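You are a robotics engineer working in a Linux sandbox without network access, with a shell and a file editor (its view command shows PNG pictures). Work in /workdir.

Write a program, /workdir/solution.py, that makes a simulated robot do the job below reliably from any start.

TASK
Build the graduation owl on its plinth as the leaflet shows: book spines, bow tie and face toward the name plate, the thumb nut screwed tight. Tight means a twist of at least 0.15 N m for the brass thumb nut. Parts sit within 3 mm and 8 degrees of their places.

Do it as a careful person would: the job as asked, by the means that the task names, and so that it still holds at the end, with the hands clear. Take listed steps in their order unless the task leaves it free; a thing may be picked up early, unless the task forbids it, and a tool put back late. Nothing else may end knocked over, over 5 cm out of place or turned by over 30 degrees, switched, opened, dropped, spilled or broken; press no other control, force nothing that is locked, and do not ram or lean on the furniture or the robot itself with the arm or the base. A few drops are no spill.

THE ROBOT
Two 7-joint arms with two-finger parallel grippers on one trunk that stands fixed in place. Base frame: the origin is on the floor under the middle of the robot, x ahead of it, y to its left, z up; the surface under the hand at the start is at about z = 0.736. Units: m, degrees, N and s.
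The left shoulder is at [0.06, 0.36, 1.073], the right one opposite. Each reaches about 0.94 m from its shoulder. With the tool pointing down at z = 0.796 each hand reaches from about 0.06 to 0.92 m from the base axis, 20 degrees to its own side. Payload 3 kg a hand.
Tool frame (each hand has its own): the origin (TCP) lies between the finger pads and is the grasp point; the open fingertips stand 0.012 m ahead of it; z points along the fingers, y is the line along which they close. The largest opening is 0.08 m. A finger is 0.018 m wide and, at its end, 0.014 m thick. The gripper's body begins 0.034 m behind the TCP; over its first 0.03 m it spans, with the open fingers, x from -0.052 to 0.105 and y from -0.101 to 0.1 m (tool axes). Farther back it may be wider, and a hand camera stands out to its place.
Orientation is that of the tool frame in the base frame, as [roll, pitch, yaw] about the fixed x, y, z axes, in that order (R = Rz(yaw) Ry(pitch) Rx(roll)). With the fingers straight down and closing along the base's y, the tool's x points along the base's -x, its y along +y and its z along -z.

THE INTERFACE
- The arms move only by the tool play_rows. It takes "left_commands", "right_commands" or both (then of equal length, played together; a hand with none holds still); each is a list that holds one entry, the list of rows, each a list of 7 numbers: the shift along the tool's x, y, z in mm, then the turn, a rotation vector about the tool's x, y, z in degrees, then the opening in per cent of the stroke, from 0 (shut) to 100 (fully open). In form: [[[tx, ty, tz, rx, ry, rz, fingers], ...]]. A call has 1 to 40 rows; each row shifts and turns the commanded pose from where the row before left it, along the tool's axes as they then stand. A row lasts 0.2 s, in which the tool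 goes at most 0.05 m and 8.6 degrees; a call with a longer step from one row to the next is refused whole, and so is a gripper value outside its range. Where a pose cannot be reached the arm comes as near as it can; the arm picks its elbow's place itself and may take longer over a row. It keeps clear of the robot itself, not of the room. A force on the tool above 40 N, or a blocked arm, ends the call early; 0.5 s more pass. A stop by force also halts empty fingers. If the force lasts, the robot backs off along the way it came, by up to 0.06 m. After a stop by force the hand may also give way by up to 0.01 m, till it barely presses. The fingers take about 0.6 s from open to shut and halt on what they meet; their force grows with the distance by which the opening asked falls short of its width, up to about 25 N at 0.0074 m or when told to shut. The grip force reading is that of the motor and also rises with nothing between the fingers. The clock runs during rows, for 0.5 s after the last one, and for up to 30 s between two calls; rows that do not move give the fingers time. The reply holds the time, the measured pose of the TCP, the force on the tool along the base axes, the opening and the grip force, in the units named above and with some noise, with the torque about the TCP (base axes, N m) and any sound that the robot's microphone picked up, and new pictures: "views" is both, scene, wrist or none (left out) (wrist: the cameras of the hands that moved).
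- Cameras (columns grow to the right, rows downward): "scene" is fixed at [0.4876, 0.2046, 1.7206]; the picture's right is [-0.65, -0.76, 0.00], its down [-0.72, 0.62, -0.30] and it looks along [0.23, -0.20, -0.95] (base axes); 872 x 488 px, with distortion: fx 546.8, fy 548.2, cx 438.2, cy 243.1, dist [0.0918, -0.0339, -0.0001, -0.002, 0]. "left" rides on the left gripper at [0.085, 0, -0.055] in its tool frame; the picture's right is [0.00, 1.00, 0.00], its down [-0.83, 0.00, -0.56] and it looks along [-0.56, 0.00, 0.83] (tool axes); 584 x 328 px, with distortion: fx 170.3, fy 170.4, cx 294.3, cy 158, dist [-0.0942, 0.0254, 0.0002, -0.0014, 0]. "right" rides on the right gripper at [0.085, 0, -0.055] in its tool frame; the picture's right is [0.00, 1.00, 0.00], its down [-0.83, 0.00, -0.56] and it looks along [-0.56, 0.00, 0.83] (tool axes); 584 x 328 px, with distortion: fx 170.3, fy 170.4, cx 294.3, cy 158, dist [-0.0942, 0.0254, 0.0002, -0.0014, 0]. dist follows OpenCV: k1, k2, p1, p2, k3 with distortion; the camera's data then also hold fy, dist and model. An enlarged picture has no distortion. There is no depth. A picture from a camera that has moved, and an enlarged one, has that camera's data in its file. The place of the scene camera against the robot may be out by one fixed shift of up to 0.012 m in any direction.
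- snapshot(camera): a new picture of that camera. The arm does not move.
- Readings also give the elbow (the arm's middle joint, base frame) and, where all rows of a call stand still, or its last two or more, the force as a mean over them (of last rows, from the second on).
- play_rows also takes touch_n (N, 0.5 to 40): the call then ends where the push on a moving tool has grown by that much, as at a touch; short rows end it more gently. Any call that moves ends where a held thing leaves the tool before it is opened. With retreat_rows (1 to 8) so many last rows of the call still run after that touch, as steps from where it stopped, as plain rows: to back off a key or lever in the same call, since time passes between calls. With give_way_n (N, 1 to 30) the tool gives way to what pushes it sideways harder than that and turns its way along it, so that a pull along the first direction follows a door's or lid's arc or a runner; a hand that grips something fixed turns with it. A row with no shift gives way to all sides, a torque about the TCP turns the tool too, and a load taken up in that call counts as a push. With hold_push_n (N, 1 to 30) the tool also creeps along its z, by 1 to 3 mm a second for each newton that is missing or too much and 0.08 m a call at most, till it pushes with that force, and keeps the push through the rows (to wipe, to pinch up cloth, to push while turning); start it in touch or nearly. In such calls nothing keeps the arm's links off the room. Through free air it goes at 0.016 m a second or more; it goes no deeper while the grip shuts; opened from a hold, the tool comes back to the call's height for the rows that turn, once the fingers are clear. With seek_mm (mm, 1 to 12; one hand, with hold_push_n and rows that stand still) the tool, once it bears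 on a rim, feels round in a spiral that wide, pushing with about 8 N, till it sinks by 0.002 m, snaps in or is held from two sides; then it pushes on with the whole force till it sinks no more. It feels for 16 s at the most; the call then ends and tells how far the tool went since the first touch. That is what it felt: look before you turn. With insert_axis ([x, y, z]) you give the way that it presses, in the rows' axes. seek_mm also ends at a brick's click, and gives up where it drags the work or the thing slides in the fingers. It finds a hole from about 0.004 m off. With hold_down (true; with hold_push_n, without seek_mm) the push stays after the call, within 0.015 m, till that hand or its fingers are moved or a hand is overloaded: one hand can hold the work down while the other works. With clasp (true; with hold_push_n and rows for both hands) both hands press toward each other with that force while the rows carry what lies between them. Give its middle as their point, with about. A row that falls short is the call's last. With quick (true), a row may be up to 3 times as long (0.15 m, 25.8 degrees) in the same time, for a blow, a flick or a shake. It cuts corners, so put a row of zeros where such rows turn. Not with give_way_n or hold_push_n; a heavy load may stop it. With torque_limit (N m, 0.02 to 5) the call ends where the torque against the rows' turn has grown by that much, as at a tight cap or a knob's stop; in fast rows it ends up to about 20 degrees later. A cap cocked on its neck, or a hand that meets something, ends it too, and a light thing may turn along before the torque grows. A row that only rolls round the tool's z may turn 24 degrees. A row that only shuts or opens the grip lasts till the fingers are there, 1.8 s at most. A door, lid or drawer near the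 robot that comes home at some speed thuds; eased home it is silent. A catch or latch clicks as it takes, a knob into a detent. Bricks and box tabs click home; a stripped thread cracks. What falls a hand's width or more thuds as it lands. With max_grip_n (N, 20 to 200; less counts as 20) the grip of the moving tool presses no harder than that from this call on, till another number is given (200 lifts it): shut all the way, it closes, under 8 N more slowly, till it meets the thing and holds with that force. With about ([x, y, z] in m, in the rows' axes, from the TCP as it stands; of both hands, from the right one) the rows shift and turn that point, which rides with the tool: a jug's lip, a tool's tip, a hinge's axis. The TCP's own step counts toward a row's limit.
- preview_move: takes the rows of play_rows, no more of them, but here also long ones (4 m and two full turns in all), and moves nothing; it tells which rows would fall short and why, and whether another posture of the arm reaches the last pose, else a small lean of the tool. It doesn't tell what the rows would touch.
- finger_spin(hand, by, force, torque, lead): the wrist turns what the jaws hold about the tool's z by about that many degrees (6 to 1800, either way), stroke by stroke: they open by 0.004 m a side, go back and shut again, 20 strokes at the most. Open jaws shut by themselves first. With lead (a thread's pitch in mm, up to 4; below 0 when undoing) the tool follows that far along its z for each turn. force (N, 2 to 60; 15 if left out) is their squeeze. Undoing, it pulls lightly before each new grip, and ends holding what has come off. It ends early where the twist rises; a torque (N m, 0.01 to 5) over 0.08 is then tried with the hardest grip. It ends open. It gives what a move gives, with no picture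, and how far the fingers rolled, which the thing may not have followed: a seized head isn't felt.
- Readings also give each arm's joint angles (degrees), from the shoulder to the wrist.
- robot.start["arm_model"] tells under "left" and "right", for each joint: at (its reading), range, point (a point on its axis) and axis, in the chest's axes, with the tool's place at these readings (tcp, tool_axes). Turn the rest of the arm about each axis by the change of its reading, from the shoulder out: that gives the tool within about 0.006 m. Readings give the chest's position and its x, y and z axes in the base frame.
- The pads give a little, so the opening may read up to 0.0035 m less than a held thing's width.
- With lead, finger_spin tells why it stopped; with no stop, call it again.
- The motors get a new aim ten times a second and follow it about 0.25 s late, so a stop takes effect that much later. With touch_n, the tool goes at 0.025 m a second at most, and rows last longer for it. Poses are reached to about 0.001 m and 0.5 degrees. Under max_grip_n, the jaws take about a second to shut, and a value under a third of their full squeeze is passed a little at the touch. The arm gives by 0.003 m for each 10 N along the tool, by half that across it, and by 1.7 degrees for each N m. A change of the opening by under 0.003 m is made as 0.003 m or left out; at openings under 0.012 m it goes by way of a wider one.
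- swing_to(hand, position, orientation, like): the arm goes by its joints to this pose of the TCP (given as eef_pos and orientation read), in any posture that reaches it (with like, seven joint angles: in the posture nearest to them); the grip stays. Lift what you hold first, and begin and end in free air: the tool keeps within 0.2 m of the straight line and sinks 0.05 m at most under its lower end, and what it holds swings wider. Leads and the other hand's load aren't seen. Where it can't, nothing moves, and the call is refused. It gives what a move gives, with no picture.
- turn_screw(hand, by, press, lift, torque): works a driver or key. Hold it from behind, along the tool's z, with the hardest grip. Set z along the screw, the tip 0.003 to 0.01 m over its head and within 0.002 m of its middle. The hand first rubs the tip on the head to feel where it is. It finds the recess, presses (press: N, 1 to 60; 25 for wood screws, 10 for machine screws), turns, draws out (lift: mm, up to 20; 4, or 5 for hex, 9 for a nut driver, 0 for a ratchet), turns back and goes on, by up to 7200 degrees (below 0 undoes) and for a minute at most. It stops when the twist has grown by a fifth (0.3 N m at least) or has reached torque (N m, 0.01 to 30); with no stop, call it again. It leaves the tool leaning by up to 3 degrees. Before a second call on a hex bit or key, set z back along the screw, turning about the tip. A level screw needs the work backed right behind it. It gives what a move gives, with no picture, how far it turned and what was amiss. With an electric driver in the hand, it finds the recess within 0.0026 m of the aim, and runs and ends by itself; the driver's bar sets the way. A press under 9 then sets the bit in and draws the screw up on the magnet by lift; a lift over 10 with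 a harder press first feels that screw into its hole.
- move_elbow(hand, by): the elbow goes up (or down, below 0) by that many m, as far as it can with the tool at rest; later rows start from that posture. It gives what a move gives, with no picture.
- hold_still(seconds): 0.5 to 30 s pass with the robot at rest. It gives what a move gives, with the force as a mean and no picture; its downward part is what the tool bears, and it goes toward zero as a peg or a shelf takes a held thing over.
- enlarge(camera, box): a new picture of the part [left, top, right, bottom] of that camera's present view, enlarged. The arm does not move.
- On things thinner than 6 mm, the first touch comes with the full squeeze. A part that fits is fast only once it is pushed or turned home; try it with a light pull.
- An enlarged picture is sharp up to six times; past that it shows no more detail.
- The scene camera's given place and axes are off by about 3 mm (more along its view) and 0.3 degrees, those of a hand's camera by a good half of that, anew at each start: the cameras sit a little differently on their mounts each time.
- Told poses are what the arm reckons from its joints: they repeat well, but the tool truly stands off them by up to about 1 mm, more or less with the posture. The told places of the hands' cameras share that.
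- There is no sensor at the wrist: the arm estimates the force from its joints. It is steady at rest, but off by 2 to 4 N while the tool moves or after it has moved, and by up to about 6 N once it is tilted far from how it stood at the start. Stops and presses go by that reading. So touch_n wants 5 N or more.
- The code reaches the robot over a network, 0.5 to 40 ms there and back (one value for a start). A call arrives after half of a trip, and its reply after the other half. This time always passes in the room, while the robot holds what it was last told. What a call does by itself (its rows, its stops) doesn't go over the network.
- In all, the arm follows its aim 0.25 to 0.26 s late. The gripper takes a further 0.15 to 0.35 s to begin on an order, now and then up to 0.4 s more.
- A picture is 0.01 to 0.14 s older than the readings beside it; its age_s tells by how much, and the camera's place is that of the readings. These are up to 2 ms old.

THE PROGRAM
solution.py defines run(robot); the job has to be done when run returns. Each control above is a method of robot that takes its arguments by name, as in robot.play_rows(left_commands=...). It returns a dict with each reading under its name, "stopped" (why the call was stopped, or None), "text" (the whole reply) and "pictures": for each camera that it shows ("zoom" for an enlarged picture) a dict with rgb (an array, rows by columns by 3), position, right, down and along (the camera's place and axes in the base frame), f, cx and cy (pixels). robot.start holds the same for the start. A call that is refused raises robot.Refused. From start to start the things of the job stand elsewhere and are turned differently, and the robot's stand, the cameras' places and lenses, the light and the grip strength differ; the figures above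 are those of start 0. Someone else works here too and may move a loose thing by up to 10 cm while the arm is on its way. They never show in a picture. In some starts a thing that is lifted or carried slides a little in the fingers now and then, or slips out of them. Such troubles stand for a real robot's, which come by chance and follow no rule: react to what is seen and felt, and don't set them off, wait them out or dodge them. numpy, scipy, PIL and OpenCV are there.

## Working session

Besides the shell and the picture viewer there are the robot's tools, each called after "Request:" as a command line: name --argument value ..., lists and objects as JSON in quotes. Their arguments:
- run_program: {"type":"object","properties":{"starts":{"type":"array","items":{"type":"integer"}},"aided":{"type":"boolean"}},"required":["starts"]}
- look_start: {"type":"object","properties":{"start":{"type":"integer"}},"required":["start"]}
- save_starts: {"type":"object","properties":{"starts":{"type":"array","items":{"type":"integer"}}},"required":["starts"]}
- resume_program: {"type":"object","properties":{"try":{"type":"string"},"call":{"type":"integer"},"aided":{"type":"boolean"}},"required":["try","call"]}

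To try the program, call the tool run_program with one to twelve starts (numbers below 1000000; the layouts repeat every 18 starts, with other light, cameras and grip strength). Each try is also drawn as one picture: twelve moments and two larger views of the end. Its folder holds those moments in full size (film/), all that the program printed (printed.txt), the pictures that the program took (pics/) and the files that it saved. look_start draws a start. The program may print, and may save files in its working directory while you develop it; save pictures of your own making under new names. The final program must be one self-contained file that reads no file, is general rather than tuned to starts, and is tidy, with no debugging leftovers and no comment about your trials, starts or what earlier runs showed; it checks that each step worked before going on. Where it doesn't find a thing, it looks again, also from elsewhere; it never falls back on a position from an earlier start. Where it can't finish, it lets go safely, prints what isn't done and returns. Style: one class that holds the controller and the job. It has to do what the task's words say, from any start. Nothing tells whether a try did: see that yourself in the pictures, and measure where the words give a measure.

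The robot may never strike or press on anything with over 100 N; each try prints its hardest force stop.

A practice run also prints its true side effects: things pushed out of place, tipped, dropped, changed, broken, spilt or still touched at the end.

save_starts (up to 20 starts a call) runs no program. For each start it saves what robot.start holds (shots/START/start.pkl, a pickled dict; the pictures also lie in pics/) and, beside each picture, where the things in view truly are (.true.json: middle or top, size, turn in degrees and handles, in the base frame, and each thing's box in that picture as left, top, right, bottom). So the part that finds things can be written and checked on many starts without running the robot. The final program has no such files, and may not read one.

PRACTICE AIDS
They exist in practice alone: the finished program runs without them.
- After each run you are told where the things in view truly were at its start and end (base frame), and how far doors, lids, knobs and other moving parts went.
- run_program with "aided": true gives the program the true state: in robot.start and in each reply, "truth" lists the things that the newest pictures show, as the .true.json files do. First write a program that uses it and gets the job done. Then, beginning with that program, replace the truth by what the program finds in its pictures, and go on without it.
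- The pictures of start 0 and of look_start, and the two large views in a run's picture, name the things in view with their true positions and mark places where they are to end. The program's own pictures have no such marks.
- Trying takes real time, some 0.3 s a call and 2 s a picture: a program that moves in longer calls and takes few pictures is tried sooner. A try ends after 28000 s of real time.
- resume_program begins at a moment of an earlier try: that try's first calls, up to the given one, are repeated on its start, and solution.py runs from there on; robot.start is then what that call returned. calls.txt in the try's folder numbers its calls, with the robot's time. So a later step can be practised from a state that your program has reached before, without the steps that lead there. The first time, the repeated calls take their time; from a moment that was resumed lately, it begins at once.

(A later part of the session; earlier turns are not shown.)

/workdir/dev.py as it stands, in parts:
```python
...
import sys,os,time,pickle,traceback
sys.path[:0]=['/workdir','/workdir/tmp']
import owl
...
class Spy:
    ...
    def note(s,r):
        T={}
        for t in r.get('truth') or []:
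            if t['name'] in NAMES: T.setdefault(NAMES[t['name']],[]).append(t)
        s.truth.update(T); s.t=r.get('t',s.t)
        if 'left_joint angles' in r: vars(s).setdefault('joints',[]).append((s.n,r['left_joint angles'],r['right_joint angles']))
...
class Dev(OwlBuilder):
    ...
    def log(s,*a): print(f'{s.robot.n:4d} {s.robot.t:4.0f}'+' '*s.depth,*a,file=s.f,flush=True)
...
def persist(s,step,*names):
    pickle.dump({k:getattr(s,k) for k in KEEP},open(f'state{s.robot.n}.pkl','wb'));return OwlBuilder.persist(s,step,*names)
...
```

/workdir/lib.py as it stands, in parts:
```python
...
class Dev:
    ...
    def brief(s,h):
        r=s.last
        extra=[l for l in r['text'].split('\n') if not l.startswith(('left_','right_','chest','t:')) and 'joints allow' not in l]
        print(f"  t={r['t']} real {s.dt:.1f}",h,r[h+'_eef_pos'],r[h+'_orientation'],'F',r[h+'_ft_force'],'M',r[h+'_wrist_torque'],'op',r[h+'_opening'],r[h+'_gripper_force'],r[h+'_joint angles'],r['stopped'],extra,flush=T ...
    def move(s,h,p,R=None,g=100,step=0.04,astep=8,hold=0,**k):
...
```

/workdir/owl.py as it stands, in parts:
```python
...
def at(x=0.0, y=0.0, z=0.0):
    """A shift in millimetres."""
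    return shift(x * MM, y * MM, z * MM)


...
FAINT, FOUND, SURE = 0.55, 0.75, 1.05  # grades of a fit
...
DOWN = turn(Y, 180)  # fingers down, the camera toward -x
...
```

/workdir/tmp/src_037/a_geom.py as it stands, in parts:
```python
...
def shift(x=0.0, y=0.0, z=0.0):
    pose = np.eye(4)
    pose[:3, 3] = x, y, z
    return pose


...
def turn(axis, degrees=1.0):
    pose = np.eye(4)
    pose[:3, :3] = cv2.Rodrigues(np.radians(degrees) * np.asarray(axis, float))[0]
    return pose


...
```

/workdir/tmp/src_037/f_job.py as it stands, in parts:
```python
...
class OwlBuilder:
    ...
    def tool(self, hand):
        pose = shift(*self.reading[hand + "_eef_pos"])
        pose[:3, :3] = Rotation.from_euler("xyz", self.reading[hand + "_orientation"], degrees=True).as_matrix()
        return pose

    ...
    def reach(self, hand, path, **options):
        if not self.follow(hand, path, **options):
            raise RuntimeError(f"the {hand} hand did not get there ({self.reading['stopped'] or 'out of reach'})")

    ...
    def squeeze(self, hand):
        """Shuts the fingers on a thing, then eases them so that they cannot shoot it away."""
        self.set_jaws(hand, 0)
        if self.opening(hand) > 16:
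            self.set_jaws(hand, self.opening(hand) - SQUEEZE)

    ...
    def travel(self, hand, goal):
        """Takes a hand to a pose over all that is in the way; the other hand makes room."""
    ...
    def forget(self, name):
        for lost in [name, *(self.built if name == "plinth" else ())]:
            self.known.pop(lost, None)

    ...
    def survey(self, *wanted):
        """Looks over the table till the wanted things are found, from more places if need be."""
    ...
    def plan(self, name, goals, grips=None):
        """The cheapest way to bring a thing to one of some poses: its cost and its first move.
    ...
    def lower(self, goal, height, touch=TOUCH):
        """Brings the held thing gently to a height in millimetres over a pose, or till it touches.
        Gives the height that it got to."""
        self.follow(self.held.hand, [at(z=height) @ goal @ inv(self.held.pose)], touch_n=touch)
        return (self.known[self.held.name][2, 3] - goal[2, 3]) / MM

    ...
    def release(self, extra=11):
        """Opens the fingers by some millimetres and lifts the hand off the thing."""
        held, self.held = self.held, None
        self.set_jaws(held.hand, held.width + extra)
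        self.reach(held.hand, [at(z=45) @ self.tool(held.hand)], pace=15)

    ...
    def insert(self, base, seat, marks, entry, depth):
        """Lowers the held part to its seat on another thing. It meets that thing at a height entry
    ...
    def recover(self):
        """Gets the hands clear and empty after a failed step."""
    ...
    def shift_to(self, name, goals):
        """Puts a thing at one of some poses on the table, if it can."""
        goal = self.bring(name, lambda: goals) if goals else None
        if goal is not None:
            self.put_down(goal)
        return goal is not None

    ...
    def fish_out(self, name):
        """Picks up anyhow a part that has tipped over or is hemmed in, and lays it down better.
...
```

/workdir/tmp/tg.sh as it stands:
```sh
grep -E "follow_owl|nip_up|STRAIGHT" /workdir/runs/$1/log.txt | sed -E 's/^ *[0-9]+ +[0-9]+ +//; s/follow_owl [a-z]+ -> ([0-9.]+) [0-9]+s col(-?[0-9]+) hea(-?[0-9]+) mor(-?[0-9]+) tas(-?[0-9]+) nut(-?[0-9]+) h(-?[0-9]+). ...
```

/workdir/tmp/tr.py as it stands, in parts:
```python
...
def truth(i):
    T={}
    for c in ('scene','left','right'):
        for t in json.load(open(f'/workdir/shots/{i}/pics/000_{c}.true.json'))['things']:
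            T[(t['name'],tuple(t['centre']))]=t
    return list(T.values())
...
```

```bash
cd /workdir; cat > solution.py <<'E'
import sys; sys.path.insert(0,'/workdir')
import dev, owl
from dev import *
def job(s):
    owl.SQUEEZE=40
    home=shift(0.70,0.27,s.table.z)@turn(Z,-90)
    s.persist(lambda n:s.shift_to('body',[home]),'body')
    h='left'
    for k in range(60):
        owl.SQUEEZE = (3.5,7.5,40)[k%3]
        try:
            s.robot.snapshot(camera=h)
            T=s.robot.truth['body'][0]
            if T['tilt']>10:
                s.log('TIPPED',T['centre'],T['tilt'])
                s.forget('body')
                def fix(n):
                    if n not in s.known: s.survey(n)
                    if np.isinf(s.plan(n,[home]).cost): s.fish_out(n); raise RuntimeError('again')
                    s.shift_to('body',[home])
                owl.SQUEEZE=40
                s.persist(fix,'body');continue
            c=np.array(T['centre']);pose=shift(c[0],c[1],s.table.z)@turn(Z,T['yaw']);s.note('body',pose)
            t=shift(c[0],c[1],s.table.z+.034)@DOWN
            s.arms[h].jaws=72
            s.travel(h,at(z=45)@t);s.reach(h,[t],pace=12)
            s.squeeze(h);pr=inv(t)@pose
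            s.held=Record(name='body',hand=h,width=55,prior=pr,pose=pr,quality=SURE)
            f=s.reading[h+'_gripper_force']
            u=shift(0.70,0.27,s.table.z+.054)@DOWN
            s.reach(h,[at(z=20)@t],pace=8)
            s.reach(h,[shift(-0.04,0.03,0)@u,u]*5,pace=14)
            s.robot.snapshot(camera=h);T=s.robot.truth['body'][0]
            s.log('TEST',k,owl.SQUEEZE,f,'off',(np.array(T['centre'])-s.tool(h)[:3,3])*1000+[0,0,8],T['tilt'])
            s.reach(h,[at(z=-12)@u],pace=8);s.lower(at(z=-20)@u@pr,0);s.release()
        except Exception as e:
            s.log('EXC',k,owl.SQUEEZE,repr(e));s.held=None;s.recover()
def run(robot): dev.run(robot,job,'/workdir/runs/037_start1024/state249.pkl')
E
```

```text
(no output)
```

Request:
resume_program --try "037_start1024" --call 249 --aided true

```text
start 1024: the program ran to its end; ended at 2252 s after 1338 calls; force stops 0; side effects: none; picture: runs/039_start1024/film.png
truly, at the start (base frame, m): owl plinth middle [0.797, 0.07, 0.844], turned 178.0 degrees; red wooden book middle [0.708, 0.214, 0.754], turned -149.0 degrees; green wooden book middle [0.68, 0.341, 0.754], turned -164.0 degrees; blue wooden book middle [0.832, 0.236, 0.754], turned -79.0 degrees; owl body middle [0.917, 0.347, 0.772], turned -100.0 degrees; owl wing middle [0.901, 0.047, 0.769], turned 3.0 degrees; owl wing middle [0.683, -0.182, 0.769], turned 70.0 degrees; bow tie collar middle [0.614, -0.21, 0.752], turned -171.0 degrees; owl head middle [0.845, -0.086, 0.766], turned 163.0 degrees; mortarboard middle [0.855, -0.206, 0.754], turned -19.0 degrees; gold tassel middle [0.74, -0.076, 0.782], turned -127.0 degrees; brass thumb nut middle [0.675, 0.059, 0.753], turned 40.0 degrees; crayon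 box middle [0.584, -0.299, 0.759], turned -99.0 degrees; raisin box middle [0.574, -0.393, 0.759], turned -96.0 degrees; sticker box middle [0.563, -0.488, 0.759], turned -93.0 degrees; gift tray middle [0.8, -0.418, 0.761], turned -96.0 degrees
truly, at the end (base frame, m): owl plinth middle [0.795, 0.071, 0.844], turned 179.0 degrees; red wooden book middle [0.795, 0.071, 0.768], turned 180.0 degrees; green wooden book middle [0.795, 0.07, 0.784], turned 179.0 degrees; blue wooden book middle [0.795, 0.071, 0.8], turned 179.0 degrees; owl body middle [0.7, 0.271, 0.772], turned -56.0 degrees; owl wing middle [0.901, 0.047, 0.769], turned 3.0 degrees; owl wing middle [0.683, -0.182, 0.769], turned 70.0 degrees; bow tie collar middle [0.614, -0.21, 0.752], turned -171.0 degrees; owl head middle [0.845, -0.086, 0.766], turned 163.0 degrees; mortarboard middle [0.855, -0.206, 0.754], turned -19.0 degrees; gold tassel middle [0.74, -0.076, 0.782], turned -127.0 degrees; brass thumb nut middle [0.675, 0.059, 0.753], turned 40.0 degrees; raisin box middle [0.574, -0.393, 0.759], turned -96.0 degrees; wing stand middle [0.713, -0.054, 0.775], turned -127.0 degrees; sticker box middle [0.563, -0.488, 0.759], turned -93.0 degrees; crayon box middle [0.584, -0.299, 0.759], turned -99.0 degrees
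Trouble: again.
Trouble: again.
Trouble: again.
Trouble: again.
Trouble: the body has turned in the hand.
```

```bash
cd /workdir; d=$(ls -dt runs/* | head -1); echo $d; grep "TEST\|EXC\|TIPPED\|left the" $d/log.txt | sed -E 's/^ *[0-9]+ +[0-9]+ +//; s/RuntimeError//' | cut -c1-70 | paste - - | head -70
```

```text
runs/039_start1024
TEST 0 3.5 22.9 off [-0.7  0.   0.7] 0	TEST 1 7.5 35.7 off [-0.2  0.  -0.5] 0
TEST 2 40 36.1 off [ 11.6  -0.1 -19.5] 1	EXC 2 40 ('the left hand did not get there (out of reach)')
!! play_rows ['stopped in row 5 (left hand): the held thing left the t	EXC 3 3.5 ('the body has slipped out of the hand')
EXC 4 7.5 ('the body has slipped out of the hand')	TIPPED [0.77, 0.162, 0.772] 180
TIPPED [0.699, 0.269, 0.772] 180	TIPPED [0.7, 0.267, 0.772] 180
TIPPED [0.698, 0.27, 0.772] 180	TEST 9 3.5 22.1 off [ 0.1  0.2 -0.2] 0
TEST 10 7.5 36.4 off [ -0.8  -0.1 -20.6] 0	EXC 10 7.5 ('the left hand did not get there (out of reach)')
TEST 11 40 35.8 off [ 0.  -0.3 -0.2] 0	TEST 12 3.5 22.6 off [-0.2 -0.1  0.9] 0
TEST 13 7.5 36.3 off [ 0.2  0.2 -0.1] 0	TEST 14 40 35.9 off [0.1 0.1 0.7] 0
TEST 15 3.5 22.2 off [ 0.2  0.4 -0.4] 0	TEST 16 7.5 36.0 off [ 0.   0.1 -0.3] 0
TEST 17 40 36.3 off [-0.3  0.   0.3] 0	TEST 18 3.5 22.8 off [ 0.7  0.1 -0.3] 0
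TEST 19 7.5 35.9 off [-0.4 -0.1  0.2] 1	TEST 20 40 35.9 off [1.1 0.  1.1] 0
TEST 21 3.5 22.5 off [ 0.7 -0.2  0.4] 0	TEST 22 7.5 35.6 off [-0.3 -0.4 -2.6] 0
TEST 23 40 36.3 off [ 13.    0.4 -20.4] 1	EXC 23 40 ('the left hand did not get there (out of reach)')
TEST 24 3.5 22.6 off [-0.3 -0.4 -0.2] 0	TEST 25 7.5 35.6 off [ 0.6  0.1 -0. ] 0
TEST 26 40 35.9 off [  7.7   0.4 -20.4] 0	EXC 26 40 ('the left hand did not get there (out of reach)')
TEST 27 3.5 22.6 off [-0.2  0.1  0.4] 1	TEST 28 7.5 36.7 off [ 0.1  0.  -4.9] 0
TEST 29 40 36.0 off [ 0.1 -0.4  0.8] 0	TEST 30 3.5 22.5 off [0.5 0.3 0.4] 0
TEST 31 7.5 35.7 off [-0.9  0.2 -0.4] 1	TEST 32 40 35.7 off [-0.4 -0.2  1. ] 1
TEST 33 3.5 22.9 off [-0.2 -0.4  0.5] 1	TEST 34 7.5 36.0 off [-0.1  0.   0.3] 1
TEST 35 40 36.1 off [ -3.6  -0.2 -18.9] 0	EXC 35 40 ('the left hand did not get there (out of reach)')
TEST 36 3.5 22.1 off [0.1 0.3 0.4] 0	TEST 37 7.5 36.0 off [-1.   0.  -0.3] 0
TEST 38 40 36.8 off [ 0.1 -0.2  0.2] 0	TEST 39 3.5 22.3 off [-0.3 -0.3  0.2] 1
TEST 40 7.5 35.6 off [-1.4  0.   0.8] 0	TEST 41 40 35.8 off [ 0.2  0.6 -0.6] 0
TEST 42 3.5 22.2 off [0.6 0.  1.2] 0	TEST 43 7.5 36.4 off [  5.9  -0.3 -19.2] 0
EXC 43 7.5 ('the left hand did not get there (out of reach)')	TEST 44 40 36.6 off [0.5 0.  0.8] 0
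!! play_rows ['stopped in row 7 (left hand): the held thing left the t	EXC 45 3.5 ('the body has slipped out of the hand')
TEST 46 7.5 35.9 off [-0.2 -0.3 -0.3] 1	TEST 47 40 35.9 off [-10.    0.3 -19.4] 0
EXC 47 40 ('the left hand did not get there (out of reach)')	TEST 48 3.5 22.3 off [0.5 0.3 0.5] 0
!! play_rows ['stopped in row 37 (left hand): the held thing left the 	EXC 49 7.5 ('the body has slipped out of the hand')
TEST 50 40 36.0 off [ 1.4  0.  -0.1] 0	TEST 51 3.5 22.1 off [0.4 0.  0.1] 0
TEST 52 7.5 36.0 off [0.7 0.  0.4] 0	TEST 53 40 36.2 off [ 0.1 -0.3  0.1] 0
TEST 54 3.5 22.0 off [-0.2  0.   0.9] 0	TEST 55 7.5 35.9 off [ 1.1  0.2 -0.5] 0
TEST 56 40 36.4 off [-0.3 -0.2  1. ] 0	!! play_rows ['stopped in row 17 (left hand): the held thing left the 
EXC 57 3.5 ('the body has slipped out of the hand')	!! play_rows ['stopped in row 1 (left hand): the held thing left the t
TEST 58 7.5 35.4 off [  7.8  -0.2 -14.5] 0	EXC 58 7.5 ('the left hand did not get there (out of reach)')
TEST 59 40 35.7 off [0.3 0.2 0.8] 1	
```

```bash
cd /workdir; grep "identify\|examine\|measure\|grasp\|FISH\|TIPPED" runs/039_start1024/log.txt | sed -E 's/^ *[0-9]+ +[0-9]+ +//; s/moved \[[^]]*\]//; s/z0.7.*wall....//' | cut -c1-130 | sed -n 5,70p; cat src/d_find.py
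```

```text
!! play_rows ['stopped in row 5 (left hand): the held thing left the tool; the commanded pose is now the measured one'] 
TIPPED [0.77, 0.162, 0.772] 180
identify 5s  doubt ['body'] missing [] #5 q1.02
examine body #6 q0.88 (769.2,162.5,797.4 y132.6 t180.0) err[-0.8 0.4 -0.6 y-0 T180]
FISH_OUT body
measure body #7 q1.49 (769.4,162.3,795.8 y132.7 t179.2)  err[-0.9 0.4 -2.2 y-0 T180]
measure body #8 q1.43 (769.1,162.6,796.6 y132.4 t179.3)  err[-1.2 0.7 -1.4 y-1 T180]
grasp True #9 q0.99  (769.7,162.9,817.3 y132.4 t179.5) err[-0.5 -0.1 -0.7 y-1 T180] op53.4
identify 4s  doubt [] missing [] #10 q1.00
measure body #11 q1.55 (679.1,128.4,774.0 y149.6 t90.8)  err[-1.5 -1.3 0.5 y-176 T94]
measure body #12 q1.50 (679.3,128.0,773.7 y150.1 t91.0)  err[-1.5 -1.6 0.2 y-176 T94]
grasp True #13 q1.42  (679.6,128.6,793.6 y148.9 t89.8) err[-1.0 -1.2 0.7 y-176 T94] op53.4
grasp True #14 q1.05  (699.2,270.1,759.1 y-89.8 t1.9) err[0.6 0.4 -2.0 y-169 T179] op53.4
TIPPED [0.699, 0.269, 0.772] 180
identify 4s  doubt [] missing [] #15 q1.00
FISH_OUT body
measure body #16 q1.53 (698.9,268.8,795.6 y79.1 t179.2)  err[-0.1 0.2 -2.4 y-1 T180]
measure body #17 q1.43 (698.8,269.3,796.6 y79.0 t179.3)  err[-0.3 0.7 -1.4 y-1 T180]
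grasp True #18 q0.57  (698.4,268.5,816.6 y78.9 t179.7) err[-0.7 0.7 -0.4 y-1 T180] op53.6
identify 4s  doubt [] missing [] #19 q0.97
measure body #20 q1.55 (676.6,128.1,774.6 y150.9 t91.4)  err[-1.5 -1.3 0.9 y-174 T94]
measure body #21 q1.46 (676.7,127.8,774.2 y150.9 t91.0)  err[-1.4 -1.6 0.7 y-174 T94]
grasp False #22 q1.43  (676.3,127.9,792.2 y150.0 t89.7) err[-1.7 -1.5 0.2 y-176 T94] op52.9
grasp False #23 q1.03  (697.9,270.5,758.4 y-92.0 t3.6) err[-0.2 -0.8 -2.6 y-156 T175] op52.9
grasp False #24 q1.09  (699.9,269.7,752.5 y-87.6 t2.4) err[-2.2 -0.9 -4.5 y-153 T174] op52.9
grasp False #25 q1.12  (700.4,270.5,753.9 y-89.4 t2.4) err[-1.3 -0.5 -4.1 y-152 T174] op52.9
grasp True #26 q1.13  (700.3,270.5,753.6 y-90.0 t0.3) err[-1.7 -0.5 -3.4 y-152 T173] op52.9
TIPPED [0.7, 0.267, 0.772] 180
identify 4s  doubt ['body'] missing [] #27 q0.95
examine body #28 q0.97 (699.2,267.0,797.4 y62.6 t180.0) err[-0.8 0.1 -0.6 y-0 T180]
FISH_OUT body
measure body #29 q1.58 (699.8,266.1,795.3 y62.3 t179.3)  err[-0.1 -0.6 -2.7 y-1 T180]
measure body #30 q1.45 (699.7,266.7,796.2 y61.8 t179.3)  err[-0.3 0.0 -1.8 y-1 T180]
grasp True #31 q0.81  (699.9,267.4,816.7 y61.8 t179.7) err[-0.1 0.5 -0.3 y-1 T180] op53.6
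identify 4s  doubt [] missing [] #32 q0.98
measure body #33 q1.61 (677.6,127.3,773.1 y150.2 t89.6)  err[-1.5 -1.1 0.2 y-176 T94]
measure body #34 q1.53 (677.2,127.4,773.2 y150.0 t89.7)  err[-1.8 -1.0 0.2 y-176 T94]
grasp True #35 q1.40  (676.4,127.2,791.8 y149.6 t89.5) err[-1.5 -1.3 -0.0 y-176 T94] op53.6
grasp True #36 q1.16  (700.4,270.1,759.2 y-89.5 t0.4) err[0.1 0.2 -2.8 y-146 T177] op53.6
TIPPED [0.698, 0.27, 0.772] 180
identify 4s  doubt [] missing [] #37 q0.98
FISH_OUT body
measure body #38 q1.63 (696.7,270.1,795.8 y54.9 t179.0)  err[-1.3 -0.4 -2.2 y-0 T180]
measure body #39 q1.54 (697.1,270.2,795.5 y55.0 t178.4)  err[-1.1 -0.5 -2.5 y0 T180]
grasp True #40 q1.48  (696.7,270.3,816.8 y55.0 t178.4) err[-0.4 -0.4 -1.2 y0 T180] op53.6
identify 4s  doubt ['body'] missing [] #41 q0.99
examine body #42 q1.32 (663.5,189.6,772.7 y155.7 t92.9) err[-0.6 0.7 -1.6 y-1 T94]
measure body #43 q1.73 (664.1,190.1,774.0 y156.9 t93.7)  err[0.0 1.2 -0.7 y-0 T94]
measure body #44 q1.69 (664.0,190.0,774.2 y157.0 t93.8)  err[-0.1 1.1 -0.4 y0 T94]
grasp True #45 q1.72  (663.9,190.0,793.8 y157.5 t93.9) err[-0.1 0.0 0.1 y0 T94] op53.1
grasp FAIL #46 q0.01  (700.7,270.0,762.6 y-89.8 t0.3) err[1.5 3.9 14.6 y5 T6] op51.3
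RAISED RuntimeError('the body has turned in the hand') ['put_down:1717', 'hover:1701', 'check_grasp:1510']
identify 4s  doubt [] missing [] #47 q0.99
measure body #48 q1.43 (669.1,166.8,744.9 y30.2 t0.2)  err[-1.7 -0.3 -1.1 y0 T0]
measure body #49 q1.41 (669.0,166.6,745.2 y30.1 t0.3)  err[-1.8 -0.4 -0.8 y0 T0]
grasp True #50 q1.41  (669.8,167.3,764.8 y30.1 t0.2) err[-1.1 0.3 -0.2 y0 T0] op53.4
grasp True #51 q0.88  (700.5,270.0,759.6 y-89.9 t0.3) err[-0.7 0.1 -0.4 y-1 T0] op53.4
!! play_rows ['stopped in row 7 (left hand): the held thing left the tool; the commanded pose is now the measured one'] 
!! play_rows ['stopped in row 37 (left hand): the held thing left the tool; the commanded pose is now the measured one'] 
!! play_rows ['stopped in row 17 (left hand): the held thing left the tool; the commanded pose is now the measured one'] 
!! play_rows ['stopped in row 1 (left hand): the held thing left the tool; the commanded pose is now the measured one'] 


def settle(name, pose, table):
    """The resting pose that a measured pose is close to, else that pose itself."""
    form = SHAPES[name]
    up = max((pose[:3, :3] @ rest[2, :3] for rest in RESTS[name]), key=lambda axis: axis[2])
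    middle = placed(pose, form.middle[None])[0]
    flat = shift(*middle) @ turn(cross(up, Z), np.degrees(1)) @ shift(*-middle) @ pose
    over = placed(flat, form.corners)[:, 2].min() - table
    return shift(z=-over) @ flat if up[2] > 0.997 and abs(over) < 3 * MM else pose


def grade(form, pose, views, others, slack, reach=4 * MM, frame=np.eye(4)):
    """Fits a pose and rates it by its edges and its colours: about 1 to 1.7 for the real thing."""
    pose, share = fit(form, pose, views, slack, others, reach, frame)
    score, area = agreement(form, pose, views, others)
    return 1.5 * share + 0.6 * score / area, pose


def locate(name, guesses, views, others, span, form=None):
    """The best fit of a thing among rough guesses that may be off by span, and its grade."""
    form, tried, starts = form or SHAPES[name], [], []
    slack = (8, 8, 3, 12, 12, 20) if "wing" in name else (8, 8, 2, 1, 1, 20)
    ranked = sweep(form, guesses, views, span, others)
    for score, pose in ranked:
        if len(tried) < 6 and score > max(ranked[0][0] - 0.3, -0.3) and not any(near(pose, p, 1, 20) for p in starts):
            starts.append(pose)
            tried.append(grade(form, pose, views, others, slack, max(5 * MM, form.radius / 16)))
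    quality, pose = max(tried, key=lambda pair: pair[0], default=(-1, guesses[0]))
    if quality > 0.5 and name in LOOK_ALIKE:
        return grade(form, facing(name, form, pose, views, others)[0], views, others, slack)
    return quality, pose


def facing(name, form, pose, views, others):
    """Of the turns in which a thing looks much alike, the one that the views favour, and the
    area in square millimetres by which they do."""
    poses = [pose @ turn(Z, angle) for angle in range(0, 360, LOOK_ALIKE[name])]
    scores = [agreement(form, p, views, others, 70)[0] for p in poses]
    return poses[int(np.argmax(scores))], np.diff(sorted(scores))[-1] / MM ** 2


def ground_map(views, paint, height, stride=1):
    """For each view and each cell of the table, the likeness of a paint at that height, and
    whether the view shows the cell."""
    points = np.dstack([GRID[::stride, ::stride], np.full(GRID[::stride, ::stride].shape[:2], height)])
    pixels = [project(view, points) for view in views]
    return (np.array([painted(view, paint, p) for view, p in zip(views, pixels)]),
            np.array([unscreened(view, p) for view, p in zip(views, pixels)]))


def consensus(views, paint, height, stride=1):
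    like, seen = ground_map(views, paint, height, stride)
    return ((like * seen).sum(0) / np.maximum(seen.sum(0), min(2, len(views)))) ** 3


def table_height(views):
    """The height at which the views agree on the books, made exact by their edges."""
    books = [name for name in SHAPES if "book" in name]
    heights = np.arange(0.66, 0.84, 0.004)
    overlap = [sum(consensus(views, SHAPES[name].solids[0].paint, z, 2).sum() for name in books) for z in heights]
    rough, found = map_table(views, heights[np.argmax(overlap)] - 14 * MM), []
    for name in books:
        quality, pose = search(name, SHAPES[name], views, rough, {}, RESTS[name][:1])
        if quality > 0.5:
            quality, pose = grade(SHAPES[name], pose, views, (), (8, 8, 15, 0.2, 0.2, 5), 6 * MM)
            found += [pose[2, 3]] * bool(quality > FOUND)
    return float(np.median(found)) if found else None


def map_table(views, height):
    """The table's height and maps of it: what some view shows in its grey, what is bare table,
    what is bulky or lies off the table, and what is covered but has table before and beside it."""
    like, seen = ground_map(views, PAINT["table"], height)
    clear = (like * seen).max(0)
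    bulky = cv2.morphologyEx(np.uint8(clear < 0.5), cv2.MORPH_OPEN, np.ones((44, 44)))
    bulky = ndimage.binary_fill_holes(cv2.morphologyEx(bulky, cv2.MORPH_CLOSE, np.ones((44, 44))))
    patches = ndimage.label(widen(np.uint8(clear < 0.5), 12 * MM) == 0)[0]
    bare = widen(np.uint8(patches == 1 + np.bincount(patches.ravel(), minlength=2)[1:].argmax()), 12 * MM)
    covered = np.maximum.accumulate(bare, 0) & np.maximum.accumulate(bare[:, ::-1], 1)[:, ::-1] & ~bare
    return Record(z=height, clear=clear, bare=bare > 0, bulky=widen(np.uint8(bulky), 8 * MM) > 0,
                  covered=covered > 0)


def search(name, form, views, table, known, rests):
    """Looks for a thing all over the table, away from the known things."""
    seed = form.solids[0]
    centre = seed.corners.mean(0)
    radius = norm((seed.corners - centre)[:, :2], axis=1).max() / CELL
    like = consensus(views, seed.paint, table.z + np.median([placed(r, centre[None])[0, 2] for r in rests]))
    like[table.bulky] = 0
    if form is not SHAPES[name]:  # the plinth, hidden under its parts
        like = 1 - table.clear
    others = [(SHAPES[other], pose) for other, pose in known.items()]
    like[widen(relief(others, below=table.z + 20 * MM), 10 * MM) > 0] = 0
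    y, x = np.ogrid[-40:41, -40:41]
    ring = (abs(np.hypot(x, y) - radius - 4) < 2).astype(np.float32)
    merit = (ndimage.gaussian_filter(like, 0.4 * radius) - cv2.filter2D(like, -1, ring / ring.sum())) \
        * cv2.filter2D(table.clear, -1, ring / ring.sum()) ** 2
    peaks = np.argwhere((merit == ndimage.maximum_filter(merit, 15)) & (merit > 0.02))
    best = (-1, None)
    for i, j in sorted(peaks, key=lambda peak: -merit[tuple(peak)])[:4]:
        closest = best_views(views, np.r_[GRID[i, j], table.z + 15 * MM])
        quality, pose = locate(name, turned_about(name, GRID[i, j], table.z, rests), closest, others, 11 * MM, form)
        middle = placed(pose, form.middle[None])
        if quality > best[0] and all(norm(placed(p, f.middle[None]) - middle) > 15 * MM for f, p in others):
            best = quality, pose
        if best[0] > SURE:
            break
    return best


def best_views(views, point, count=3):
    """The nearest views that show a point."""
    showing = [view for view in views if unscreened(view, project(view, point + box(1, 1, 1) * 15 * MM)).mean() > 0.7]
    return sorted(showing, key=lambda view: norm(view.position - point))[:count] or views[:1]


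def turned_about(name, place, table, rests):
    """Poses of a thing in all its turns, with its main piece over a place on the table."""
    centre = SHAPES[name].solids[0].corners.mean(0)
    poses = [turn(Z, yaw) @ rest for rest in rests
             for yaw in range(0, SYMMETRY.get(name, 360) if abs(rest[2, 2]) > 0.99 else 360, 15)]
    return [shift(*(place - placed(pose, centre[None])[0, :2]), table) @ pose for pose in poses]


def find_leaflet(views, table):
    """The leaflet at the back of the table, by the bright line along its foot, and the share of that line that shows."""
    pixels = [project(view, np.dstack([GRID, np.full(GRID.shape[:2], table.z + 4 * MM)])) for view in views]
    seen = np.array([unscreened(view, p) for view, p in zip(views, pixels)])
    light = (seen * [sample(view.rgb, p).min(-1) for view, p in zip(views, pixels)]).sum(0) / (seen.sum(0) + 1e-3)
    step = np.clip((np.roll(light, -2, 0) - np.roll(light, 2, 0)) / 0.12, 0, 1)
    step *= np.roll(table.bare, 5, 0) & (GRID[..., 0] > GRID[..., 0].mean())
    found = []
    for yaw in range(-110, -69):
        along, across, _ = np.moveaxis(np.dstack(np.mgrid[-40:41, -100:101, :1][..., 0]) @ turn(Z, yaw)[:3, :3], -1, 0)
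        foot = np.clip(1 - abs(across), 0, 1) * np.where(abs(along) * CELL < 0.21, 1, -1) * CELL / 0.42
        match = cv2.filter2D(step, -1, foot, borderType=cv2.BORDER_CONSTANT)
        place = GRID[np.unravel_index(match.argmax(), match.shape)]
        found.append((match.max(), shift(*place, table.z) @ turn(Z, yaw)))
    return max(found, key=lambda pair: pair[0])


def widen(heights, margin):
    size = 2 * int(round(margin / CELL)) + 1
    return cv2.dilate(heights, cv2.getStructuringElement(cv2.MORPH_ELLIPSE, (size, size)))


def relief(things, below=np.inf):
    """The height of (shape, pose) pairs over each cell of the table's grid; 0 where there is none."""
    heights = np.zeros(GRID.shape[:2], np.float32)
    pieces = [placed(pose, piece.corners) for form, pose in things for piece in form.solids]
    for corners in sorted(pieces, key=lambda c: c[:, 2].max()):
        if corners[:, 2].min() < below:
            cells = np.round((corners[:, 1::-1] - GRID[0, 0, ::-1]) / CELL * 16).astype(np.int32)
            cv2.fillConvexPoly(heights, cv2.convexHull(cells), float(corners[:, 2].max()), shift=4)
    return heights
```

```bash
cd /workdir; cat src/c_see.py; cat tmp/case.py; sed -n 1,80p src/b_view.py
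```

```text
def likeness(rgb, limits):
    """How well colours agree with a paint's limits, from 0 to 1."""
    middle, spread, pale, rich, dark, bright = np.moveaxis(limits, -1, 0)
    veil = np.float32(0.1) * (dark == 0)[..., None]  # in the pitch dark, colour is only grain
    hue, saturation, value = np.moveaxis(cv2.cvtColor(rgb + veil, cv2.COLOR_RGB2HSV), -1, 0)
    slack = np.minimum.reduce([1.2 - abs((hue - middle + 180) % 360 - 180) / spread,
                               (saturation - pale) / (0.01 + 0.25 * pale) + (pale == 0),
                               (rich - saturation) / (0.03 + 0.12 * rich) + (rich == 1),
                               (value - dark) / (0.03 + 0.2 * dark), (bright - value) / (0.2 * bright)])
    return np.clip(0.5 + slack, 0, 1)


def painted(view, paint, pixels):
    """The likeness of a paint at some pixels of a view."""
    if paint not in view.maps:
        like, light = likeness(view.rgb, view.palette[paint]), view.rgb[..., 1]
        if paint == PAINT["brass"]:  # a glint or a sheen counts neither for nor against
            like = np.maximum(like, 0.5 * (light > 1.25))
        if paint == PAINT["black"]:
            like = np.minimum(like, 1 - 0.5 * (light > 0.7))
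        view.maps[paint] = np.uint8(255 * like)
    return sample(view.maps[paint], pixels) / np.float32(255)


def unscreened(view, pixels):
    """1 for pixels at which a view shows the room, 0 where it shows nothing or the robot's own hand."""
    if "open" not in view.maps:
        mask = (view.rgb.max(-1) > 0).astype(np.uint8)
        for form, pose in view.screens:
            for piece in form.solids:
                outline = np.clip(project(view, placed(pose, piece.corners)), -1e4, 1e4)
                cv2.fillConvexPoly(mask, cv2.convexHull(outline.astype(np.int32)), 0)
        view.maps["open"] = cv2.erode(mask, np.ones((5, 5)))
    return np.float32(sample(view.maps["open"], pixels))


# ---------------------------------------------------------------- finding and measuring

def colour_score(form, pose, view, moves=np.zeros((1, 3)), others=(), cells=26):
    """Compares a shape's paints with a view, at each of some small moves. Gives the area that
    agrees less the area that does not, for each move, and the area in sight."""
    middle = placed(pose, form.middle[None])
    depth = (middle[0] - view.position) @ view.axes[2]
    if depth < 0.03:
        return np.zeros(len(moves)), 0.0
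    outline = np.clip(project(view, placed(pose, form.corners)), -0.2 * view.size, 1.2 * view.size)
    cell = max(np.sqrt(np.prod(np.ptp(outline, axis=0))) / cells, 0.7)
    low, high = outline.min(0) - 2.5 * cell, outline.max(0) + 3 * cell
    pixels = np.stack(np.meshgrid(*[np.arange(a, b, cell) for a, b in zip(low, high)]), -1)
    rays = rays_at(view, pixels.reshape(-1, 2))
    reach, paint, _ = cast([(form, pose)], view.position, rays)
    clear = cast(others, view.position, rays)[0] >= reach
    paint, clear = paint.reshape(pixels.shape[:2]), clear.reshape(pixels.shape[:2])
    around = ndimage.binary_dilation(paint >= 0, iterations=3) & ~ndimage.binary_dilation(paint >= 0)
    slides = (project(view, middle + moves) - project(view, middle))[:, None]
    main, score, area = form.solids[0].paint, np.zeros(len(moves)), 0.0
    for colour in np.unique(paint):
        chosen = clear & (around if colour < 0 else paint == colour)
        if colour == PAINT["any"] or not chosen.any():
            continue
        spots = pixels[chosen] + slides
        seen = unscreened(view, spots)
        if colour < 0:
            score -= (seen * np.maximum(2 * painted(view, main, spots) - 1, 0)).sum(1) * (paint >= 0).sum() / around.sum()
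            continue
        seen *= 0.3 if colour == PAINT["white"] else 1  # the table passes for white as well
        area += seen.sum(1).mean()
        if colour == PAINT["hole"]:
            score += 2 * (seen * (1 - 2 * painted(view, main, spots))).sum(1)
        else:
            score += (seen * (2 * painted(view, colour, spots) - 1)).sum(1)
    size = (cell / view.f) ** 2 * depth ** 3 / norm(middle[0] - view.position)
    return score * size, area * size


def agreement(form, pose, views, others=(), cells=26):
    """colour_score summed over views."""
    pairs = [colour_score(form, pose, view, others=others, cells=cells) for view in views]
    return sum(score[0] for score, _ in pairs), sum(area for _, area in pairs) + 1e-9


def sweep(form, poses, views, span, others=()):
    """Slides each pose over the table to where the colours agree best; best first."""
    steps = np.linspace(-span, span, 11)
    moves = np.array([(x, y, 0) for x in steps for y in steps])
    found, areas = [], []
    for pose in poses:
        pairs = [colour_score(form, pose, view, moves, others, 18) for view in views]
        score = sum(s for s, _ in pairs)
        areas.append(sum(a for _, a in pairs))
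        found.append((score.max(), shift(*moves[score.argmax()]) @ pose))
    return sorted(((s / (np.mean(areas) + 1e-9), p) for s, p in found), key=lambda pair: -pair[0])


def visible_edges(form, pose, view, others, most=350):
    """Points on those edges of a shape that a view should show, their normals in the picture
    and the paints on their two sides."""
    points = placed(pose, form.rim[:, 0])
    along, first, second = (form.rim[:, k] @ pose[:3, :3].T for k in (1, 2, 3))
    rays = unit(points - view.position)
    a, b = dot(first, rays), dot(second, rays)
    shown = (a * b < 0) | ((dot(first, second) < 0.8) & (np.maximum(a, b) < -0.05))
    keep = np.flatnonzero(shown & within(view, project(view, points), 4))
    keep = keep[::len(keep) // most + 1]
    points, along = points[keep], along[keep]
    pixels = project(view, points)
    across = unit(project(view, points + along * MM) - pixels)[:, ::-1] * (1, -1)
    depth = (points - view.position) @ view.axes[2]
    aside = across * (view.f * MM / depth)[:, None]
    rays = rays_at(view, np.vstack([pixels - 0.25 * aside, pixels + 0.25 * aside, pixels]))
    reach, paint, normal = (np.split(v, 3) for v in cast([(form, pose)], view.position, rays))
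    rays = rays_at(view, np.vstack([pixels - 1.2 * aside, pixels + 1.2 * aside]))
    front, behind = (np.split(v, 2) for v in cast([*others, *view.screens], view.position, rays)[:2])
    step = abs(np.minimum(reach[0], 9) - np.minimum(reach[1], 9)) > 2.5 * MM
    keep = ((reach[2] > depth - 0.4 * MM) & (np.minimum(*front) > depth - 4 * MM)
            & ((paint[0] != paint[1]) | (dot(normal[0], normal[1]) < 0.9) | step))
    wooden = (np.array(paint[:2]) < 0) & (np.array(behind) == PAINT["wood"])  # much like a wing in colour
    return points[keep], across[keep], *np.where(wooden, behind, paint[:2])[:, keep]


def edge_marks(form, pose, view, others, reach):
    """Looks across each visible edge for steps in the picture. Gives, a row for each point:
    how the point moves with the pose, where the steps lie (both in pixels), how well each
    step suits the edge, the pixels to a metre and the error to expect in pixels."""
    points, across, before, after = visible_edges(form, pose, view, others)
    if len(points) < 6:
        return None
    local = (points - view.position) @ view.axes.T
    scale, pixels = view.f / local[:, 2], project(view, points)
    half = int(min(reach * np.median(scale), 60)) + 7
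    line = pixels[:, None] + np.arange(-half, half + 1)[:, None] * across[:, None]
    sideways = across[:, None, ::-1] * (1, -1)
    rgb = sum(sample(view.rgb, line + k * sideways) for k in (-1.5, 0, 1.5)) / 3
    smooth = ndimage.gaussian_filter1d(rgb, 1.0, axis=1)
    slope = ndimage.gaussian_filter1d(rgb, 1.0, axis=1, order=1)
    steep, contrast = norm(slope, axis=-1), norm(slope / (smooth + 0.15), axis=-1)
    known = [((p >= 0) & (p < PAINT["hole"]))[:, None] for p in (before, after)]
    first, second = (likeness(rgb, view.palette[paint, None]) for paint in (before, after))
    suits = ((0.25 + 0.75 * np.where(known[0], first, 1 - second)[:, :-6])
             * (0.25 + 0.75 * np.where(known[1], second, 1 - first)[:, 6:]))
    darkening = slope[:, 3:-3].sum(-1) < 0
    for paint, like, darker in ((before, first[:, :-6], ~darkening), (after, second[:, 6:], darkening)):
        suits = np.maximum(suits, (paint == PAINT["black"])[:, None] * like * darker)
    left, mid, right = steep[:, 2:-4], steep[:, 3:-3], steep[:, 4:-2]
    crisp = contrast[:, 3:-3] ** 2 / (contrast[:, 3:-3] ** 2 + 0.05 ** 2)
    worth = suits * crisp * (mid > left) * (mid >= right) * within(view, line[:, 3:-3], 3)
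    where = np.arange(3 - half, half - 2) + np.clip((right - left) / (4 * mid - 2 * left - 2 * right + 1e-9), -1, 1)
    best = np.argsort(-worth, axis=1)[:, :4]
    push = scale[:, None] * np.c_[across, -dot(across, local[:, :2]) / local[:, 2]] @ view.axes
    lever = cross(points - placed(pose, form.middle[None]), push)
    noise = np.sqrt(0.8 ** 2 + (0.002 * view.f) ** 2 + (0.2 * MM * scale) ** 2)
    return np.c_[push, lever], np.take_along_axis(where, best, 1), np.take_along_axis(worth, best, 1), scale, noise


def fit(form, pose, views, slack, others=(), reach=4 * MM, frame=np.eye(4)):
    """Moves a shape till its edges lie on those of the views. slack is how far it is expected to
    be off: along (mm) and about (degrees) the frame's axes. Gives the pose and the share of
    the edges that were found."""
    start, share, axes = pose, 0.0, np.kron(np.eye(2), frame[:3, :3])
    stiffness = axes / np.r_[np.multiply(slack[:3], MM), np.radians(slack[3:])] ** 2 @ axes.T
    for reach in (reach, max(reach / 2.5, 1.2 * MM), 0.8 * MM):
        marks = [m for m in (edge_marks(form, pose, view, others, reach) for view in views) if m]
        if not marks:
            return pose, 0.0
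        rates, where, worth, scale, noise = (np.concatenate(column) for column in zip(*marks))
        middle = placed(pose, form.middle[None])[0]
        off = np.r_[middle - placed(start, form.middle[None])[0], np.radians(rotvec(pose @ inv(start)))]
        step = np.zeros(6)
        for width in np.geomspace(0.6 * reach, 0.1 * MM, 10):
            blur = np.hypot(noise, width * scale)
            odds = worth * np.exp(-0.5 * ((where - (rates @ step)[:, None]) / blur[:, None]) ** 2)
            total = odds.sum(1) + 1e-9
            weight = total / (total + 0.3) / (blur * noise) * min(1, 40 * len(marks) / len(scale))
            step = np.linalg.solve(rates.T * weight @ rates + stiffness,
                                   rates.T @ (weight * dot(odds, where) / total) - stiffness @ off)
        pose = shift(*(middle + step[:3])) @ turn(np.degrees(step[3:])) @ shift(*-middle) @ pose
        share = odds.max(1).mean()
    return pose, share
from data import *
import glob
def load(run):
    d=glob.glob(f'/workdir/runs/{run}*')[0]
    D=pickle.load(open(d+'/cases.pkl','rb'));D['by']={c['k']:c for c in D['cases']}
    import json
    D['raw']={}
    for f in sorted(glob.glob(d+'/pics/*zoom.json')):
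        j=json.load(open(f));D['raw'].setdefault(round(j['f']),[]).append(dict(j,file=f[:-4]+'png'))
    D['whole']=[dict(json.load(open(f)),file=f[:-4]+'png') for h in HANDS for f in sorted(glob.glob(d+f'/pics/*{h}.json'))]
    return D
def pic(j): return dict(j,rgb=cv2.imread(j['file'])[...,::-1].copy())
def num(j): return int(j['file'].split('/')[-1].split('_')[0])
def pano(D,v):
    Zs={num(j):j for L in D['raw'].values() for j in L};sharp=v['f']==360
    L=[j for j in D['whole'] if norm(v['position']-j['position'])<.006 and norm(v['axes'][2]-j['along'])<.0002 and (not sharp or all(num(j)-k in Zs for k in range(1,7)))]
    if L: j=L[0];return panorama(pic(j),[pic(Zs[num(j)-k]) for k in range(1,7) if sharp])
def raw(D,v):
    L=[j for k in(-1,0,1) for j in D['raw'].get(round(v['f'])+k,[]) if norm(v['centre']-(j['cx'],j['cy']))<.3 and norm(v['position']-j['position'])<.006 and norm(v['axes'][2]-j['along'])<.0003]
    return min(L,key=lambda j:norm(v['axes'][2]-j['along'])+norm(v['axes'][0]-j['right'])) if L else None
def views(D,c):
    out=[]
    for i in c['views']:
        v=dict(D['views'][i]);v['rgb']=cv2.imdecode(v['rgb'],1).astype(np.float32)/160;v['maps']={}
        v['screens']=[(shape(*[solid('any',q*1000,0) for q in f]),p) for f,p in v['screens']]
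        j=raw(D,v)
        if j: v['rgb']=make_view(dict(j,rgb=unclipped(cv2.imread(j['file'])[...,::-1])),tint=v['tint']).rgb;v['file']=j['file']
        if v['size'][0] in(1404,663) and (p:=pano(D,v)): v['rgb']=make_view(p,tint=v['tint']).rgb
        v['palette']=GLARE if v['palette'][0,1]>10 else PALETTE
        out.append(Record(**v))
    return out
def others(c,*but): return [(SHAPES[n],p) for n,p in c['known'].items() if n!=c['name'] and n not in but]
def builder(c,left=.33):
    st=pickle.load(open('/workdir/shots/0/start.pkl','rb'))
    b=OwlBuilder(Record(start=st,Refused=KeyError));b.reading=dict(st);b.known=dict(c['known']);b.built=dict(c['built']);b.held=c['held'] and Record(**c['held'])
    for h in HANDS:
        a=b.arms[h];a.picture=st['pictures'][h];cam=np.eye(4);cam[:3]=np.transpose([a.picture[k] for k in ("right","down","along","position")]);a.mount=inv(b.tool(h))@cam
        b.reading[h+'_eef_pos']=c['tools'][h][:3,3];b.reading[h+'_orientation']=Rotation.from_matrix(c['tools'][h][:3,:3]).as_euler('xyz',degrees=True);a.aim=b.tool(h)
    if b.held: b.reading[b.held.hand+'_opening']=b.held.width/1000;b.arms[b.held.hand].jaws=0
    b.table=Record(z=c['z'],left=left,bare=(GRID[...,0]>.52)&(GRID[...,0]<.95)&(abs(GRID[...,1])<.33))
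    b.sites=[p[:2,3] for n,p in b.known.items() if n!='leaflet'];b.wall=max(.55,max(p[1] for p in b.sites)+.25);b.handled=set(b.built)
    b.owl=owl_shape(b.built)
    return b
def states(run): return sorted(glob.glob(f'/workdir/runs/{run}/state*.pkl'),key=lambda f:int(f.split('state')[-1][:-4]))
def restored(run,k,cls=OwlBuilder):
    st=pickle.load(open('/workdir/shots/0/start.pkl','rb'));b=cls(Record(start=st,Refused=KeyError));b.reading=dict(st)
    vars(b).update(pickle.load(open(states(run)[k],'rb')))
    if not b.sites: b.sites=[p[:2,3] for n,p in b.known.items() if n!='leaflet']
    return b
def survey_views(run,b,nums,op=80):
    """survey views from the pictures with these numbers"""
    import json
    V=[]
    for n in nums:
        f=[x for h in HANDS for x in glob.glob(f'/workdir/runs/{run}/pics/{n:03d}_{h}.json')][0];h='left' if 'left' in f else 'right'
        P=lambda f:pic(dict(json.load(open(f)),file=f[:-4]+'png'))
        w=P(f);p=panorama(w,[P(f'/workdir/runs/{run}/pics/{n-k:03d}_zoom.json') for k in range(1,7)])
        cam=np.eye(4);cam[:3]=np.transpose([w[k] for k in ("right","down","along","position")]);a=b.arms[h];tool=cam@inv(a.mount)
        V.append(make_view(p,tool[:3,:3]@a.offset,[(fingers_shape(op),tool)],a.tint))
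    return V


# ---------------------------------------------------------------- pictures

def lens(picture, rays):
    """Pixels of a camera's whole, distorted picture for rays in the camera's axes."""
    x, y = rays[..., 0] / rays[..., 2], rays[..., 1] / rays[..., 2]
    k1, k2, p1, p2, k3 = picture.get("dist", np.zeros(5))
    r2 = x * x + y * y
    radial = 1 + r2 * (k1 + r2 * (k2 + r2 * k3))
    x, y = (x * radial + 2 * p1 * x * y + p2 * (r2 + 2 * x * x),
            y * radial + 2 * p2 * x * y + p1 * (r2 + 2 * y * y))
    return np.stack([picture["f"] * x + picture["cx"], picture.get("fy", picture["f"]) * y + picture["cy"]], -1)


def sample(image, pixels):
    """Values of an image at an array of pixel positions; zero outside of it."""
    grid = pixels.reshape(-1, pixels.shape[-2], 2).astype(np.float32)
    return cv2.remap(image, grid, None, cv2.INTER_LINEAR).reshape(pixels.shape[:-1] + image.shape[2:])


def unclipped(rgb):
    """Gives back some of their red to warm colours that are overexposed."""
    red, green, blue = np.moveaxis(np.float32(rgb), -1, 0)
    clipped = (red > max(215, 0.93 * np.percentile(red, 99.9))) & (green > 1.07 * blue)
    return np.dstack([np.maximum(red, clipped * (green + 0.85 * (green - blue))), green, blue])


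def panorama(whole, tiles=()):
    """A camera's whole picture without distortion, sharpened by enlarged tiles of it."""
    f = 360 if tiles else 170
    size, centre = (int(3.9 * f), int(1.75 * f)), np.array([1.95, 0.98]) * f
    v, u = np.mgrid[:size[1], :size[0]].astype(np.float32)
    rays = np.stack([u - centre[0], v - centre[1], np.full_like(u, f)], -1).astype(np.float32)
    plain = unclipped(sample(whole["rgb"], lens(whole, rays)))
    total, weight = plain * 1e-3, np.full(u.shape, 1e-3, np.float32)
    for tile in tiles:
        scale = f / tile["f"]
        warp = np.c_[np.eye(2) * scale, centre - scale * np.array([tile["cx"], tile["cy"]])]
        rgb = cv2.warpAffine(unclipped(tile["rgb"]), warp, size, borderMode=cv2.BORDER_REPLICATE)
        share = cv2.warpAffine(np.outer(*map(np.bartlett, tile["rgb"].shape[:2])).astype(np.float32), warp, size)
        fair = (share[::4, ::4] > 0) & (rgb[::4, ::4].max(-1) < 245)
        if fair.any():
            gain = np.median((plain[::4, ::4][fair] + 1) / (rgb[::4, ::4][fair] + np.float32(1)), axis=0)
            total += rgb * (share[..., None] * gain)
            weight += share
    return dict(whole, rgb=total / weight[..., None], f=f, cx=centre[0], cy=centre[1])


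def make_view(picture, offset=0.0, screens=(), tint=None, palette=PALETTE):
    """A picture without distortion, scaled so that the grey of the table is 1. offset corrects the
    camera's place, screens are (shape, pose) pairs in front of it, tint is its usual colour cast."""
    rgb = np.asarray(picture["rgb"], np.float32)
    some = cv2.blur(rgb, (3, 3))[::4, ::4].reshape(-1, 3) + 1
    chroma = np.log(some[:, ::2] / some[:, 1:2])
    usable = (some.min(1) > 45) & (some.max(1) < 250)
    windows = (0.25, 0.15, 0.1, 0.06, 0.06) if tint is None else (0.08, 0.06)
    tint, grey = np.array([-0.03, 0.03]) if tint is None else tint, 190
    for window in windows:
        plain = usable & (norm(chroma - tint, axis=1) < window)
        if plain.mean() > 0.03:
            tint, grey = np.median(chroma[plain], axis=0), np.median(some[plain, 1])
    white = np.float32(grey * np.exp([tint[0], 0, tint[1]]))
    return Record(rgb=rgb / white, tint=tint, position=np.add(picture["position"], offset), f=picture["f"],
                  axes=np.array([picture[k] for k in ("right", "down", "along")]),
                  centre=np.array([picture["cx"], picture["cy"]]), size=np.array(rgb.shape[1::-1]),
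                  screens=list(screens), palette=palette, maps={})


def project(view, points):
    local = (points - view.position) @ view.axes.T
    return local[..., :2] / np.maximum(local[..., 2:], 1e-3) * view.f + view.centre


def rays_at(view, pixels):
    return np.c_[(pixels - view.centre) / view.f, np.ones(len(pixels))] @ view.axes


def within(view, pixels, margin=1):
    return ((pixels > margin) & (pixels < view.size - 1 - margin)).all(-1)
```

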